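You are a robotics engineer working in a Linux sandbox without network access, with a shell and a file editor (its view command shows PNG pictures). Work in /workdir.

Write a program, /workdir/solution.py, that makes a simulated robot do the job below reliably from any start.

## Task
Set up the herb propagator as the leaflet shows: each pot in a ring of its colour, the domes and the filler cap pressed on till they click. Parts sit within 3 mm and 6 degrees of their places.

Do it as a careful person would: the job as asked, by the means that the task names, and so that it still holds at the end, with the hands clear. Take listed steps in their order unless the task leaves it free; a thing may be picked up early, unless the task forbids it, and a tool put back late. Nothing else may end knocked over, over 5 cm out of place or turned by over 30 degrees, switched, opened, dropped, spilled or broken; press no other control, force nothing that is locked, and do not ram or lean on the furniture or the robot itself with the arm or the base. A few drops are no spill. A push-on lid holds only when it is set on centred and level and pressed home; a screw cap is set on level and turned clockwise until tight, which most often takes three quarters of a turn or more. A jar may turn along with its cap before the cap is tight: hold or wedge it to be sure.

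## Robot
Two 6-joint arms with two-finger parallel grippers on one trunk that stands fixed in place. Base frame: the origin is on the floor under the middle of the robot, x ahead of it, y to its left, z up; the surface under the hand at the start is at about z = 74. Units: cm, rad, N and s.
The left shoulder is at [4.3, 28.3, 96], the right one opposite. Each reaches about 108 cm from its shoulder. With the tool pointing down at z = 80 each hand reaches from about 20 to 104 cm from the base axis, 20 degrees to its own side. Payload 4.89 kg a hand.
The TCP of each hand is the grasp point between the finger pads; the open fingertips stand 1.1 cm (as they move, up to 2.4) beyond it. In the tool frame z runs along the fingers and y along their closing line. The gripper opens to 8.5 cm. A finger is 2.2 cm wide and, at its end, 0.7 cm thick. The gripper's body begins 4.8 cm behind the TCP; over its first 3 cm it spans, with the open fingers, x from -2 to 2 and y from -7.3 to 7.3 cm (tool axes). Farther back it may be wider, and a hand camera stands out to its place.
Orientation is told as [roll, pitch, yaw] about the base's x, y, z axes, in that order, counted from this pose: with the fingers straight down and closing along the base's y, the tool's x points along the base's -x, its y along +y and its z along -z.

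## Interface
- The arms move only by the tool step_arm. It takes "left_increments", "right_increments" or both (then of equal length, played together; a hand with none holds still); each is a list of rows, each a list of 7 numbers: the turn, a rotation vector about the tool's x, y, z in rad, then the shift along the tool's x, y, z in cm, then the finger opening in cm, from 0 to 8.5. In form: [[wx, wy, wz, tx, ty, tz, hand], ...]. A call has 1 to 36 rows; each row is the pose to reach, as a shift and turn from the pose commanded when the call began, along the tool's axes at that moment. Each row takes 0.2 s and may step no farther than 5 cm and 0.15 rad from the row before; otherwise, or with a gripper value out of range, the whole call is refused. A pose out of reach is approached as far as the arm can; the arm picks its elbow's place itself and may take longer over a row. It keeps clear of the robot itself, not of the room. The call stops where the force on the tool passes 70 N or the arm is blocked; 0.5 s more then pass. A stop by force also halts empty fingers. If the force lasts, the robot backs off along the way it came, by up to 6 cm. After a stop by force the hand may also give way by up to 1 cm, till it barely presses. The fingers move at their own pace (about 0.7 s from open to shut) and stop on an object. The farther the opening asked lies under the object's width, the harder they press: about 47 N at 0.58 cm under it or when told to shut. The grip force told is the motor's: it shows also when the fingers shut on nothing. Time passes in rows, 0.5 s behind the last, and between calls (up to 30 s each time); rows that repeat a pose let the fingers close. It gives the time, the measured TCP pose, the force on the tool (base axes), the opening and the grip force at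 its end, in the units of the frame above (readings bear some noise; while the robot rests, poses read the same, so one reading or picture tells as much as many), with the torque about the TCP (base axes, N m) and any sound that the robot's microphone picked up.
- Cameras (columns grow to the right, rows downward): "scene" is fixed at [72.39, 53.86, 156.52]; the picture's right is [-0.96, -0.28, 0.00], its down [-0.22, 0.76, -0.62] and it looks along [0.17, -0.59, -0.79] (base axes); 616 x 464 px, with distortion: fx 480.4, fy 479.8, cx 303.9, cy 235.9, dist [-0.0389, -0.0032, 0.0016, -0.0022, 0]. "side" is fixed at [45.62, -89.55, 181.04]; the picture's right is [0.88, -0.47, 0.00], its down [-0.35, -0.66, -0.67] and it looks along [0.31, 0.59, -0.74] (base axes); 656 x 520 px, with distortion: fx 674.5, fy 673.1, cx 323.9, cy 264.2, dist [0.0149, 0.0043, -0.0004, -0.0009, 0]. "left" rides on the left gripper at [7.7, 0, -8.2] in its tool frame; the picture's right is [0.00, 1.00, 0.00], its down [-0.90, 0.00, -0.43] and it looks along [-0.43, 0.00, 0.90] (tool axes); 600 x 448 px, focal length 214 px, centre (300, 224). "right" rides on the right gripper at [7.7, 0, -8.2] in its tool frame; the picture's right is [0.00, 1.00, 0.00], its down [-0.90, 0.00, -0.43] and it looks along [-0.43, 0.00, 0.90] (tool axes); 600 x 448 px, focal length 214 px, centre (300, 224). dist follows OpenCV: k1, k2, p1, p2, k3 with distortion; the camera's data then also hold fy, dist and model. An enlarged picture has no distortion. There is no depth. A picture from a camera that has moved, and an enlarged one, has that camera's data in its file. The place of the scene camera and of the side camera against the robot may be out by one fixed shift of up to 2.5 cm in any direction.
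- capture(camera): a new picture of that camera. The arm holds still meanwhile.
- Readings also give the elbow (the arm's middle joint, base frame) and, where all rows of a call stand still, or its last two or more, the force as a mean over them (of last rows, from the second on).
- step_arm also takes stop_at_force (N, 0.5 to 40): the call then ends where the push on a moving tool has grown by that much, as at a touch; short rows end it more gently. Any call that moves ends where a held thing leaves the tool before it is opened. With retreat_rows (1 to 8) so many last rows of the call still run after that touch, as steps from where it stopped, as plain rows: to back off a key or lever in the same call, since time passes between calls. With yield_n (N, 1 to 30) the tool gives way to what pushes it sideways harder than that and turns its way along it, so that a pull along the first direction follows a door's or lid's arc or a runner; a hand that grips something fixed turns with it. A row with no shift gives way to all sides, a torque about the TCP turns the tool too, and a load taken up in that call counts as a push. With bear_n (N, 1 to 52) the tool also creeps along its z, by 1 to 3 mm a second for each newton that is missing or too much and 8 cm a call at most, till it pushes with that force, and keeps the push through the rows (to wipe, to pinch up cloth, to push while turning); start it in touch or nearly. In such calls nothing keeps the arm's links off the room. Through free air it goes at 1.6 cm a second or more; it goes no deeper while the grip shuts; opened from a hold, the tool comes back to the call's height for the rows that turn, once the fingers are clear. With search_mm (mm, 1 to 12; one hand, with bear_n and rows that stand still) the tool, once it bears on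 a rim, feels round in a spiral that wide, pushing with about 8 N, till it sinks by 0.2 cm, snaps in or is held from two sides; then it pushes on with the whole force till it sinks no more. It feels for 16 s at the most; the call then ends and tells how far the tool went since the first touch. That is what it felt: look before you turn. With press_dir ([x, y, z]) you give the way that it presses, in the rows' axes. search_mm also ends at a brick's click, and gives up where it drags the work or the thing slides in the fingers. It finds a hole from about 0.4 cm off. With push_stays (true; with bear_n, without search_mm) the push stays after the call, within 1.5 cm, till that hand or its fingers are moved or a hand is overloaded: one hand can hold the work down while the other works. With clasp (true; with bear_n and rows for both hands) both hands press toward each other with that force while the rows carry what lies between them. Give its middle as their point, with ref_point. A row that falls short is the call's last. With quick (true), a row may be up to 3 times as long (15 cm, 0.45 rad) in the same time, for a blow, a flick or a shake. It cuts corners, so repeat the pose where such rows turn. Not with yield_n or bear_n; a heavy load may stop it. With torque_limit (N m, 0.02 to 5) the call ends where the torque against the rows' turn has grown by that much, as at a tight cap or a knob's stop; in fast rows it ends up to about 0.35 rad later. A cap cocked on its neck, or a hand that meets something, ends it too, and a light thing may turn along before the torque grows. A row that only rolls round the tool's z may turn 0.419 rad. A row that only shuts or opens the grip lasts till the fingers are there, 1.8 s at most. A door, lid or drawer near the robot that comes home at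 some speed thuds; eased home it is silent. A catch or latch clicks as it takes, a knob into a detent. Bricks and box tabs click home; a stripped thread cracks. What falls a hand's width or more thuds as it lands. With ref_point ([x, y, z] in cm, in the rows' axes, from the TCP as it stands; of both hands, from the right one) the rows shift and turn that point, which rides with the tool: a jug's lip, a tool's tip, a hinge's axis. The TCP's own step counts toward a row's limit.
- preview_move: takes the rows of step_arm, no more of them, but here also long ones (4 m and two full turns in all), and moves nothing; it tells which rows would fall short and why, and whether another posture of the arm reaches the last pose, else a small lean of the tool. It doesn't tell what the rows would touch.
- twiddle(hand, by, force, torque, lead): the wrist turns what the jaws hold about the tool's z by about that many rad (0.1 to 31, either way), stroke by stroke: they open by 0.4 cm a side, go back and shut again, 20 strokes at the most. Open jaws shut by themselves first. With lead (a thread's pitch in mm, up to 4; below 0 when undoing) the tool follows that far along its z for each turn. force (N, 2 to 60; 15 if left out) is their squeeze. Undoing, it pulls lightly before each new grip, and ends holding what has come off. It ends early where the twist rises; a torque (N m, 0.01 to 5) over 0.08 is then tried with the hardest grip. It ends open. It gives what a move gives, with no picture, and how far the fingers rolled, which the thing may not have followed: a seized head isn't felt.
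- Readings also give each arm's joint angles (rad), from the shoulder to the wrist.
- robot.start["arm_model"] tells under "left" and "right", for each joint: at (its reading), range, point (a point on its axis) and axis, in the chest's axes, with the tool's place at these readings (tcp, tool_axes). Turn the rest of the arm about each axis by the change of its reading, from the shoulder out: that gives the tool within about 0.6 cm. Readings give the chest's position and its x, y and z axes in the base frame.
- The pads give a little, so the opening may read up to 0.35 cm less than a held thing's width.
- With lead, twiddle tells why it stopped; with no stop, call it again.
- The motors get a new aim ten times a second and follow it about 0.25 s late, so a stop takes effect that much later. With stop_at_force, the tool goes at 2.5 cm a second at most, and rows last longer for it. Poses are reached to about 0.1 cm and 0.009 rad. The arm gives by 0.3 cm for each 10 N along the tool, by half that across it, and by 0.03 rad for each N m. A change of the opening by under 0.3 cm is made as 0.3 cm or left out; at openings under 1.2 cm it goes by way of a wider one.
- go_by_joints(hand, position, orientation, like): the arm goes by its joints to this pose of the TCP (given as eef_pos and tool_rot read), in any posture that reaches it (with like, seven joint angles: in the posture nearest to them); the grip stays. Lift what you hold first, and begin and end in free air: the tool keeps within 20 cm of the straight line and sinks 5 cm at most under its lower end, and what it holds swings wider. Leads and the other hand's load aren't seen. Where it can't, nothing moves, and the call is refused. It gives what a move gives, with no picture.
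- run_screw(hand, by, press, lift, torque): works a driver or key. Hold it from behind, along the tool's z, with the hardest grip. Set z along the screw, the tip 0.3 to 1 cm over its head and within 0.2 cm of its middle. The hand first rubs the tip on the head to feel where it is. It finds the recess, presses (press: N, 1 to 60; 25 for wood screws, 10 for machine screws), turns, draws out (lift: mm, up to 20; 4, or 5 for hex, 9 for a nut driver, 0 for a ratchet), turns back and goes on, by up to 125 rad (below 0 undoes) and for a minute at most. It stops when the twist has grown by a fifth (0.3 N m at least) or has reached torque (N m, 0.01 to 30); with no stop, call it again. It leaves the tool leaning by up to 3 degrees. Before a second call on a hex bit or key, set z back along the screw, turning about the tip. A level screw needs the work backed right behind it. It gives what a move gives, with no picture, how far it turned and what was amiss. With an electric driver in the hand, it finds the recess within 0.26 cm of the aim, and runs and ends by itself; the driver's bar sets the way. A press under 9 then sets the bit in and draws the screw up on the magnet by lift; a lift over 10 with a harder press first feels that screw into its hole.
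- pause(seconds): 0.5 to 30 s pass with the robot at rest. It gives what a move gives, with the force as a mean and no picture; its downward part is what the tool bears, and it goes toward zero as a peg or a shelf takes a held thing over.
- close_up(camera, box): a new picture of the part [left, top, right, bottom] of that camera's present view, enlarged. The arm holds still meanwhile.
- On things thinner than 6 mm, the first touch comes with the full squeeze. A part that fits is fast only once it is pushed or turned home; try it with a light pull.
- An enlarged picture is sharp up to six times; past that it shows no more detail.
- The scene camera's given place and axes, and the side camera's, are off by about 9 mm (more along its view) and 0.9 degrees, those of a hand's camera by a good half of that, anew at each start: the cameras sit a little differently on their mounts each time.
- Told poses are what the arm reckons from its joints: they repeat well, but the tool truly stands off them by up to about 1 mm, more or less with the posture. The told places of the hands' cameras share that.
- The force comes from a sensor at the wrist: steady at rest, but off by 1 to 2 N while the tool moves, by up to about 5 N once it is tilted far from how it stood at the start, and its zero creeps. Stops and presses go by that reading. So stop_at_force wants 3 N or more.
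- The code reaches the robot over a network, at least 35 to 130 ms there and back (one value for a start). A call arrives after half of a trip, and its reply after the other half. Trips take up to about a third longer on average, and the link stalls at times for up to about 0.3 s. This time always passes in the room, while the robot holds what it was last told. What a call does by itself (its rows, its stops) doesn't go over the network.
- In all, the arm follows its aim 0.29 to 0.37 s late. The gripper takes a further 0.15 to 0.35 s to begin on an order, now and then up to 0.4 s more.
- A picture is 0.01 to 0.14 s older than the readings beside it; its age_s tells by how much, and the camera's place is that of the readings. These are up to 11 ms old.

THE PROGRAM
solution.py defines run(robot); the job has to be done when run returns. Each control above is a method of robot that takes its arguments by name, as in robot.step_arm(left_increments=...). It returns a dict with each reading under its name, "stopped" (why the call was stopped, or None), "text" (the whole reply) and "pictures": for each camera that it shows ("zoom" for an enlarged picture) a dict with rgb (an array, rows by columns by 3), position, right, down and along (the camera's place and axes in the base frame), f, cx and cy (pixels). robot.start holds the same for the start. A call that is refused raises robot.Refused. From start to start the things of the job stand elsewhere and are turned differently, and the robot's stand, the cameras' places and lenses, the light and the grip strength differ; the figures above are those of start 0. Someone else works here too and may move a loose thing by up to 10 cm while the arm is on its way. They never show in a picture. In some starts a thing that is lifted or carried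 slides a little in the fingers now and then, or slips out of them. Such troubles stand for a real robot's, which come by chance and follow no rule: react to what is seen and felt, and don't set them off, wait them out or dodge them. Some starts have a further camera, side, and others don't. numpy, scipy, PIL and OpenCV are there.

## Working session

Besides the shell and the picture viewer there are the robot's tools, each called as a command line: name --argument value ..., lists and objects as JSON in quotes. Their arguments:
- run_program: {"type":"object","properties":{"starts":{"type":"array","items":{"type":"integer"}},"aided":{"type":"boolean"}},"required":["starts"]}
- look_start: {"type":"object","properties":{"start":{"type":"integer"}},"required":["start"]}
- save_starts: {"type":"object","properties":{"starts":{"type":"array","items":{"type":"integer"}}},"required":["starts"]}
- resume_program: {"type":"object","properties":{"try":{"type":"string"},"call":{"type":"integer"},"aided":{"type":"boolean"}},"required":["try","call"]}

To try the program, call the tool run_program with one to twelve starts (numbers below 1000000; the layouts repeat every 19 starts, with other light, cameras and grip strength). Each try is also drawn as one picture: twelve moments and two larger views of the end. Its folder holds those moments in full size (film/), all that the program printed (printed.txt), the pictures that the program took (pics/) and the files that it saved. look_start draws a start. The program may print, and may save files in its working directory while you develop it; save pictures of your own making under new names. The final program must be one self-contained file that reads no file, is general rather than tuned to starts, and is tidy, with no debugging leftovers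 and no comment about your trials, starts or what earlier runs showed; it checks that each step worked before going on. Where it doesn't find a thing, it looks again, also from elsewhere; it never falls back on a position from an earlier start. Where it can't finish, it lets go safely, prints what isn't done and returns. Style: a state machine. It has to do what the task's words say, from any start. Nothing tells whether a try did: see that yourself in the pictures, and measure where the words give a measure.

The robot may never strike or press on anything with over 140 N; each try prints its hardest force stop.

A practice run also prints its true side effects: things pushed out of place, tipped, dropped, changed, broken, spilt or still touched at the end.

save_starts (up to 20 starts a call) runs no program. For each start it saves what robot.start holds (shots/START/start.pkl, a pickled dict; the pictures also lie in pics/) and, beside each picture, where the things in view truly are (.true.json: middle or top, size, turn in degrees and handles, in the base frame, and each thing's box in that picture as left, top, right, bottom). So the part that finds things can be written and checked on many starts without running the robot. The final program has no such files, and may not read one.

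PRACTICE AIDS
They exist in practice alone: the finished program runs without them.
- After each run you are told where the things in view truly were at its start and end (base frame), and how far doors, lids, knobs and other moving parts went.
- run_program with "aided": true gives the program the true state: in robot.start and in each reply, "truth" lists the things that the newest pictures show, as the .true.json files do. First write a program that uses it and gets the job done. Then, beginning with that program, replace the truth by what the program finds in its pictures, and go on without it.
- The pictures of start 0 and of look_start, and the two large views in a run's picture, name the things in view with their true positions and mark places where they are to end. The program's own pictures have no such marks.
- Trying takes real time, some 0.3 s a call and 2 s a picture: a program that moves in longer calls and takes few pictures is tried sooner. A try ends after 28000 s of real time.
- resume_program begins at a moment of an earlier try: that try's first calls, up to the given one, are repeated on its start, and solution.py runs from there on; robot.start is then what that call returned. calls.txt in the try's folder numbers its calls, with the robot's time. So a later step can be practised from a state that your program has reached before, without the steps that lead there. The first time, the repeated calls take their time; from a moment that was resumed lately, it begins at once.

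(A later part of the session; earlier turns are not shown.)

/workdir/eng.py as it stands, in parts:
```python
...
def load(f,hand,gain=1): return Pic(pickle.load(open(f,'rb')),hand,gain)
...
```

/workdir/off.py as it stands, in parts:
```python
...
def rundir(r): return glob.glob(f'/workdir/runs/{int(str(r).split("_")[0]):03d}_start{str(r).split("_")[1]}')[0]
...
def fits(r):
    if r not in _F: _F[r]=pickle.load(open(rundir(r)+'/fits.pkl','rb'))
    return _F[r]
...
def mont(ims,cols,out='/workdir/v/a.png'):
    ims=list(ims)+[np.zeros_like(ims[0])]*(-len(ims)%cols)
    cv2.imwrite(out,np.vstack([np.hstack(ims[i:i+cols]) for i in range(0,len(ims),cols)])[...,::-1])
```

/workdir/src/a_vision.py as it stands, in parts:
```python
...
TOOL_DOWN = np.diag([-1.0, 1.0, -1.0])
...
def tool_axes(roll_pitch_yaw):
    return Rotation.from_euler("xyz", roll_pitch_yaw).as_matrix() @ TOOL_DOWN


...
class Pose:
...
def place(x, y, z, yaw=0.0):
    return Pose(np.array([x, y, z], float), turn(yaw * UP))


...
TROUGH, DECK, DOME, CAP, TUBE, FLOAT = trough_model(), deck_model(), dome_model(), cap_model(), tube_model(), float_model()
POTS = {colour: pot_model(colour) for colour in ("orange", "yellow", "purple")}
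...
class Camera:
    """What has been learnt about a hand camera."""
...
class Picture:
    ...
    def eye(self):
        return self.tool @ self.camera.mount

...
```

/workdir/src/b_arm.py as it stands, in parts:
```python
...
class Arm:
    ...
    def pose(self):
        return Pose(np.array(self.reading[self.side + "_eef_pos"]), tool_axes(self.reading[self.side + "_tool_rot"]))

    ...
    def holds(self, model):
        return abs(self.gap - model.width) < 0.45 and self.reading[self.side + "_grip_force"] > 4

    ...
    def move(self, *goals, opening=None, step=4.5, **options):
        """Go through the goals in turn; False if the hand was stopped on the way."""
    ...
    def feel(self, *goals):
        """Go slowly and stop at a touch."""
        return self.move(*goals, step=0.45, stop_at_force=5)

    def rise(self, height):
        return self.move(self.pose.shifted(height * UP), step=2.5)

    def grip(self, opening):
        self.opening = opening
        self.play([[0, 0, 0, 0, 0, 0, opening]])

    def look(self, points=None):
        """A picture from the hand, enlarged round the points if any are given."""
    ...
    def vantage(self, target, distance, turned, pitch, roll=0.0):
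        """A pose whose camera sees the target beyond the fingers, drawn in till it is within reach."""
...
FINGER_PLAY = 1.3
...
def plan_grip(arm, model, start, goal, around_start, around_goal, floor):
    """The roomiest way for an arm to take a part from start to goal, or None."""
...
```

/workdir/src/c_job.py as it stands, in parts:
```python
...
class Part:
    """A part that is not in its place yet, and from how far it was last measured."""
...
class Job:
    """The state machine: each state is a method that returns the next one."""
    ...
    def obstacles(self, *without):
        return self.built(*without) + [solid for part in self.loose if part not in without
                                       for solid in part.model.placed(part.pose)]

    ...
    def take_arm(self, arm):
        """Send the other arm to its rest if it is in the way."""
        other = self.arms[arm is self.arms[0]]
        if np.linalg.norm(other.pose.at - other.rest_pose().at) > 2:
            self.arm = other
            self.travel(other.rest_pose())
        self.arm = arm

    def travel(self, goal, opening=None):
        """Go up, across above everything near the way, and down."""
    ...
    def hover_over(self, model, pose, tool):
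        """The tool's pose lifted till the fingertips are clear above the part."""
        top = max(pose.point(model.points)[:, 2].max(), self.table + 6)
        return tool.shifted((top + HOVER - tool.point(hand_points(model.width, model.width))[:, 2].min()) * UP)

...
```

View /workdir/v/a.png

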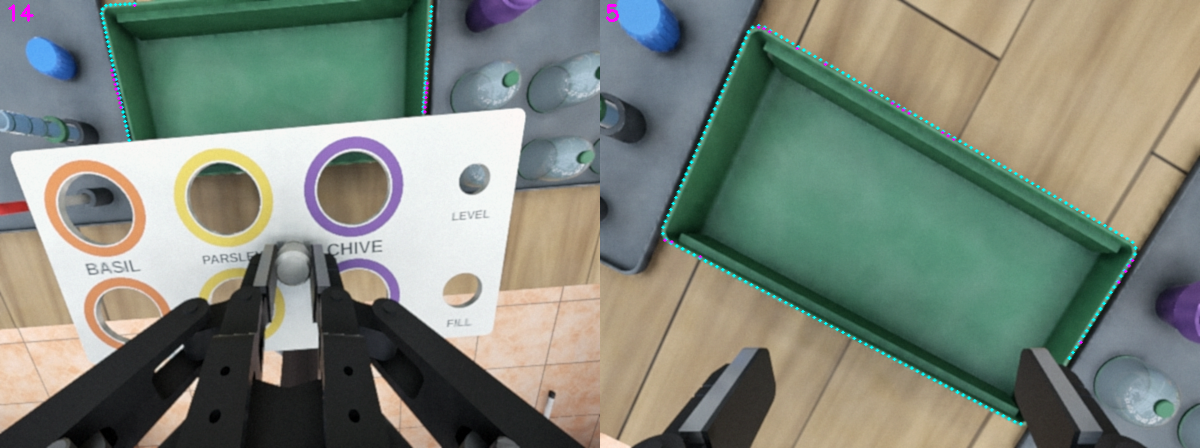

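```bash
cd /workdir && python - <<'E'
exec(open('/workdir/off.py').read())
out={}
for r in ('9_1','9_3'):
    F=fits(r); cal=[k for k,f in enumerate(F) if f['cal']]
    out[r]=[(F[k+1]['mount'][0].tolist(),F[k+1]['mount'][1].tolist(),F[k+1]['gain'].tolist()) for k in cal]
src='CAL=%r\n'%out+'''
import pickle
def run(robot):
    j = Job(robot); T = robot.start["truth"]
    r = "9_1" if abs([t for t in T if "trough" in t["name"]][0]["yaw"] + 90) < 1 else "9_3"
    for a, c in zip(j.arms, CAL[r]): a.camera.mount, a.camera.gain, a.camera.calibrated = Pose(np.array(c[0]), np.array(c[1])), np.array(c[2], np.float32), True
    def kind(nm): return POTS[nm.split()[0]] if nm.endswith("pot") else DOME if "dome" in nm else CAP if "cap" in nm else TUBE if "tube" in nm else FLOAT if "float" in nm else None
    tr = [t for t in T if "trough" in t["name"]][0]; j.base = place(*tr["centre"][:2], 77.8, np.radians(tr["yaw"]))
    j.loose = [Part(kind(t["name"]), place(*t["centre"][:2], t["foot_top_z"][0])) for t in T if kind(t["name"])]
    rng = np.random.default_rng(int(r[-1])); data = []
    def snap(tag, pts=None):
        raw = {}
        class R:
            def capture(s, **k): raw.update(robot.capture(**k)); return raw
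            def close_up(s, **k): raw.update(robot.close_up(**k)); return raw
        j.arm.robot = R(); j.arm.look(pts); j.arm.robot = robot
        data.append(dict(tag=tag, shot=list(raw["pictures"].values())[0], gap=j.arm.gap, cal=CAL[r][j.arm is j.arms[1]], truth=raw["truth"])); return raw["truth"]
    order = [p for p in j.loose if p.model in (CAP, TUBE, FLOAT)] + [p for p in j.loose if p.model is DOME] + [p for p in j.loose if p.model in POTS.values() and p.pose.at[0] < 103]
    for n, p in enumerate(order):
        a = j.arms[int(p.pose.at[1] < 0)]; j.take_arm(a); m = p.model
        g = plan_grip(a, m, p.pose, p.pose, j.obstacles(), [], j.floor)
        if not g: continue
        goal = p.pose @ g.tool; j.travel(j.hover_over(m, p.pose, goal), m.width + FINGER_PLAY); a.feel(goal); a.grip(m.width - m.squeeze)
        if not a.holds(m): a.grip(8.5); a.rise(10); continue
        a.rise(8 + 2 * (m in (TUBE, FLOAT))); j.loose.remove(p)
        at = a.pose.at + (np.array([-3, -3.0, 0]) if m is not DOME else np.array([-9., 0, 0]) * (n % 2))
        a.move(Pose(at, tool_axes([rng.uniform(-.5, .5), rng.uniform(.3, 1.0), tool_angles(a.pose.axes)[2]]))); a.grip(8.5); robot.pause(seconds=1.5)
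        spot = np.r_[at[:2], 74.]; j.travel(a.vantage(spot, 32., -2.7, .4), 8.5); T = snap("over%d" % n)
        c = [t for t in T if kind(t["name"]) is m and not any(np.hypot(*(q.pose.at[:2] - t["centre"][:2])) < 1 for q in j.loose)]
        if not c: continue
        t = min(c, key=lambda t: np.hypot(*(spot[:2] - t["centre"][:2]))); print(n, t["name"], t["centre"], t["tilt"]); c = np.array(t["centre"])
        if t["tilt"] < 5: continue
        for v in ((-2.7, 0.75), (-2.7, 0.0), (-1.5, 0.2, 0.4)):
            j.travel(a.vantage(c, 22., *v)); snap("%d %s" % (n, m.name), c + 6 * np.vstack([np.eye(3), -np.eye(3)])); data[-1]["t"] = t
    pickle.dump(data, open("data.pkl", "wb"))
def tool_angles(axes): return Rotation.from_matrix(axes @ TOOL_DOWN).as_euler("xyz")
'''
open('/workdir/e2.py','w').write(src)
E
cat src/a_vision.py src/b_arm.py src/c_job.py e2.py > solution.py; python -m py_compile solution.py
```

```text
(no output)
```

run_program --starts '[1,3]' --aided true

```text
start 1: the program ran to its end; ended at 306 s after 166 calls; force stops 0; side effects: none; picture: runs/017_start1/film.png
truly, at the start (base frame, cm): propagator trough middle [83.0, -3.2, 76.1], turned -90.0 degrees; gauge tube middle [83.0, 19.3, 78.2], turned -90.0 degrees; red-tipped float middle [76.0, 19.3, 79.3], turned -90.0 degrees; pot deck middle [88.5, 32.5, 75.8], turned 0.0 degrees; orange basil pot middle [102.0, -33.2, 77.1], turned -27.0 degrees; orange basil pot middle [91.3, -33.5, 77.1], turned -90.0 degrees; yellow parsley pot middle [94.2, -41.1, 77.1], turned -119.0 degrees; yellow parsley pot middle [98.9, -24.9, 77.1], turned -90.0 degrees; purple chive pot middle [107.5, -49.5, 76.7], turned 66.0 degrees; purple chive pot middle [84.6, -49.4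, 76.7], turned 55.0 degrees; clear dome middle [83.7, -24.9, 76.8], turned -90.0 degrees; clear dome middle [83.7, -33.5, 76.8], turned -90.0 degrees; blue filler cap middle [90.0, 19.3, 75.6], turned -90.0 degrees; clear dome middle [83.7, -42.1, 76.8], turned -90.0 degrees; clear dome middle [76.1, -24.9, 76.8], turned -90.0 degrees; clear dome middle [76.1, -33.5, 76.8], turned -90.0 degrees
truly, at the end (base frame, cm): propagator trough middle [83.0, -3.2, 76.1], turned -90.0 degrees; gauge tube middle [76.7, 16.7, 75.5], turned -77.0 degrees; red-tipped float middle [64.0, -4.2, 74.5], turned -118.0 degrees; pot deck middle [88.5, 32.5, 75.8], turned 0.0 degrees; orange basil pot middle [100.0, -30.0, 76.6], turned -109.0 degrees; orange basil pot middle [77.6, -43.6, 76.6], turned -161.0 degrees; yellow parsley pot middle [96.0, -41.8, 77.1], turned -125.0 degrees; yellow parsley pot middle [99.1, -24.8, 77.1], turned -88.0 degrees; purple chive pot middle [107.5, -49.5, 76.7], turned 66.0 degrees; purple chive pot middle [87.5, -53.7, 76.7], turned 42.0 degrees; clear dome middle [65.6, -12.7, 76.3], turned -147.0 degrees; clear dome middle [85.6, -33.3, 76.8], turned -85.0 degrees; blue filler cap middle [84.6, 23.4, 76.0], turned -117.0 degrees; clear dome middle [66.6, -40.3, 76.4], turned -106.0 degrees; clear dome middle [69.4, -22.5, 76.3], turned -117.0 degrees; clear dome middle [68.3, -34.5, 76.4], turned -129.0 degrees
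0 gauge tube [76.7, 16.7, 75.5] 95
1 red-tipped float [64.0, -4.2, 74.5] 90
2 blue filler cap [84.6, 23.4, 76.0] 59
3 clear dome [65.6, -12.7, 76.3] 145
4 clear dome [84.7, -33.2, 76.8] 0
5 clear dome [66.6, -40.3, 76.4] 180
6 clear dome [79.7, -30.4, 76.7] 145
7 clear dome [68.3, -34.5, 76.4] 180
8 orange basil pot [100.0, -29.8, 76.6] 75
9 orange basil pot [77.6, -43.6, 76.6] 75
12 purple chive pot [87.5, -53.7, 76.7] 0

start 3: the program ran to its end; ended at 311 s after 167 calls; force stops 0; side effects: pp dome0 on the floor; picture: runs/017_start3/film.png
truly, at the start (base frame, cm): propagator trough middle [82.7, -3.4, 76.1], turned -87.0 degrees; gauge tube middle [82.7, 19.5, 78.2], turned -88.0 degrees; red-tipped float middle [75.7, 19.3, 79.3], turned -88.0 degrees; pot deck middle [87.8, 32.9, 75.8], turned 2.0 degrees; orange basil pot middle [90.3, -44.8, 77.1], turned -6.0 degrees; orange basil pot middle [91.3, -33.5, 77.1], turned -90.0 degrees; yellow parsley pot middle [111.1, -29.8, 76.7], turned -138.0 degrees; yellow parsley pot middle [108.2, -42.7, 76.7], turned -145.0 degrees; purple chive pot middle [108.2, -50.6, 76.7], turned -10.0 degrees; purple chive pot middle [91.3, -24.9, 77.1], turned -90.0 degrees; clear dome middle [83.7, -24.9, 76.8], turned -90.0 degrees; clear dome middle [83.7, -33.5, 76.8], turned -90.0 degrees; blue filler cap middle [89.7, 19.7, 75.6], turned -88.0 degrees; clear dome middle [83.7, -42.1, 76.8], turned -90.0 degrees; clear dome middle [76.1, -24.9, 76.8], turned -90.0 degrees; clear dome middle [76.1, -33.5, 76.8], turned -90.0 degrees
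truly, at the end (base frame, cm): propagator trough middle [82.7, -3.4, 76.1], turned -87.0 degrees; gauge tube middle [80.1, 16.5, 75.7], turned -133.0 degrees; red-tipped float middle [59.0, 16.8, 74.5], turned 0.0 degrees; pot deck middle [87.8, 32.9, 75.8], turned 2.0 degrees; orange basil pot middle [86.9, -41.5, 76.8], turned 2.0 degrees; orange basil pot middle [90.8, -32.4, 76.6], turned -21.0 degrees; yellow parsley pot middle [111.1, -29.8, 76.7], turned -138.0 degrees; yellow parsley pot middle [108.2, -42.7, 76.7], turned -145.0 degrees; purple chive pot middle [108.2, -50.6, 76.7], turned -10.0 degrees; purple chive pot middle [96.5, -44.5, 76.6], turned -66.0 degrees; clear dome middle [42.7, -46.8, 2.3], turned -167.0 degrees; clear dome middle [84.3, -27.7, 76.7], turned 47.0 degrees; blue filler cap middle [77.4, 23.7, 76.0], turned -141.0 degrees; clear dome middle [78.7, -52.5, 76.3], turned 69.0 degrees; clear dome middle [77.9, -29.8, 76.7], turned 121.0 degrees; clear dome middle [62.1, -45.8, 76.3], turned 45.0 degrees
0 gauge tube [80.1, 16.5, 75.7] 83
1 red-tipped float [59.0, 16.8, 74.5] 90
2 blue filler cap [77.4, 23.7, 76.0] 59
3 clear dome [42.7, -46.8, 2.3] 145
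4 clear dome [87.0, -29.2, 76.7] 145
5 clear dome [78.7, -52.5, 76.3] 145
6 clear dome [77.9, -29.7, 76.7] 145
7 clear dome [77.9, -29.8, 76.7] 144
8 orange basil pot [86.9, -41.5, 76.8] 90
9 orange basil pot [86.9, -41.5, 76.8] 90
10 purple chive pot [96.5, -44.5, 76.6] 75
```

```bash
cd /workdir
cat > fd.py <<'E'
exec(open('/workdir/off.py').read())
def data(r):
    out=[]
    for d in pickle.load(open(rundir(r)+'/data.pkl','rb')):
        c=Camera(Pose(np.array(d['cal'][0]),np.array(d['cal'][1])),np.array(d['cal'][2],np.float32)); d['pic']=Picture(d['shot'],c,d['gap']); out.append(d)
    return out
def rgb(p): return np.clip(p.pixels*p.camera.gain*255,0,255).astype(np.uint8).copy()
E
python - <<'E'
exec(open('/workdir/fd.py').read())
a=data('17_1'); b=data('17_3')
def pick(D,tag,k): return rgb([d for d in D if d['tag']==tag][k]['pic'])[:,76:524]
mont([cv2.resize(x,(360,360),interpolation=cv2.INTER_AREA) for x in [pick(a,'3 dome',0),pick(a,'3 dome',1),pick(a,'3 dome',2),pick(a,'5 dome',0),pick(a,'6 dome',0),pick(a,'6 dome',1),pick(a,'0 gauge tube',1),pick(a,'1 float',1),pick(a,'2 filler cap',1),pick(b,'8 orange pot',1),pick(a,'8 orange pot',0),pick(a,'over9',0)]],4)
E
```

```text
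(no output)
```

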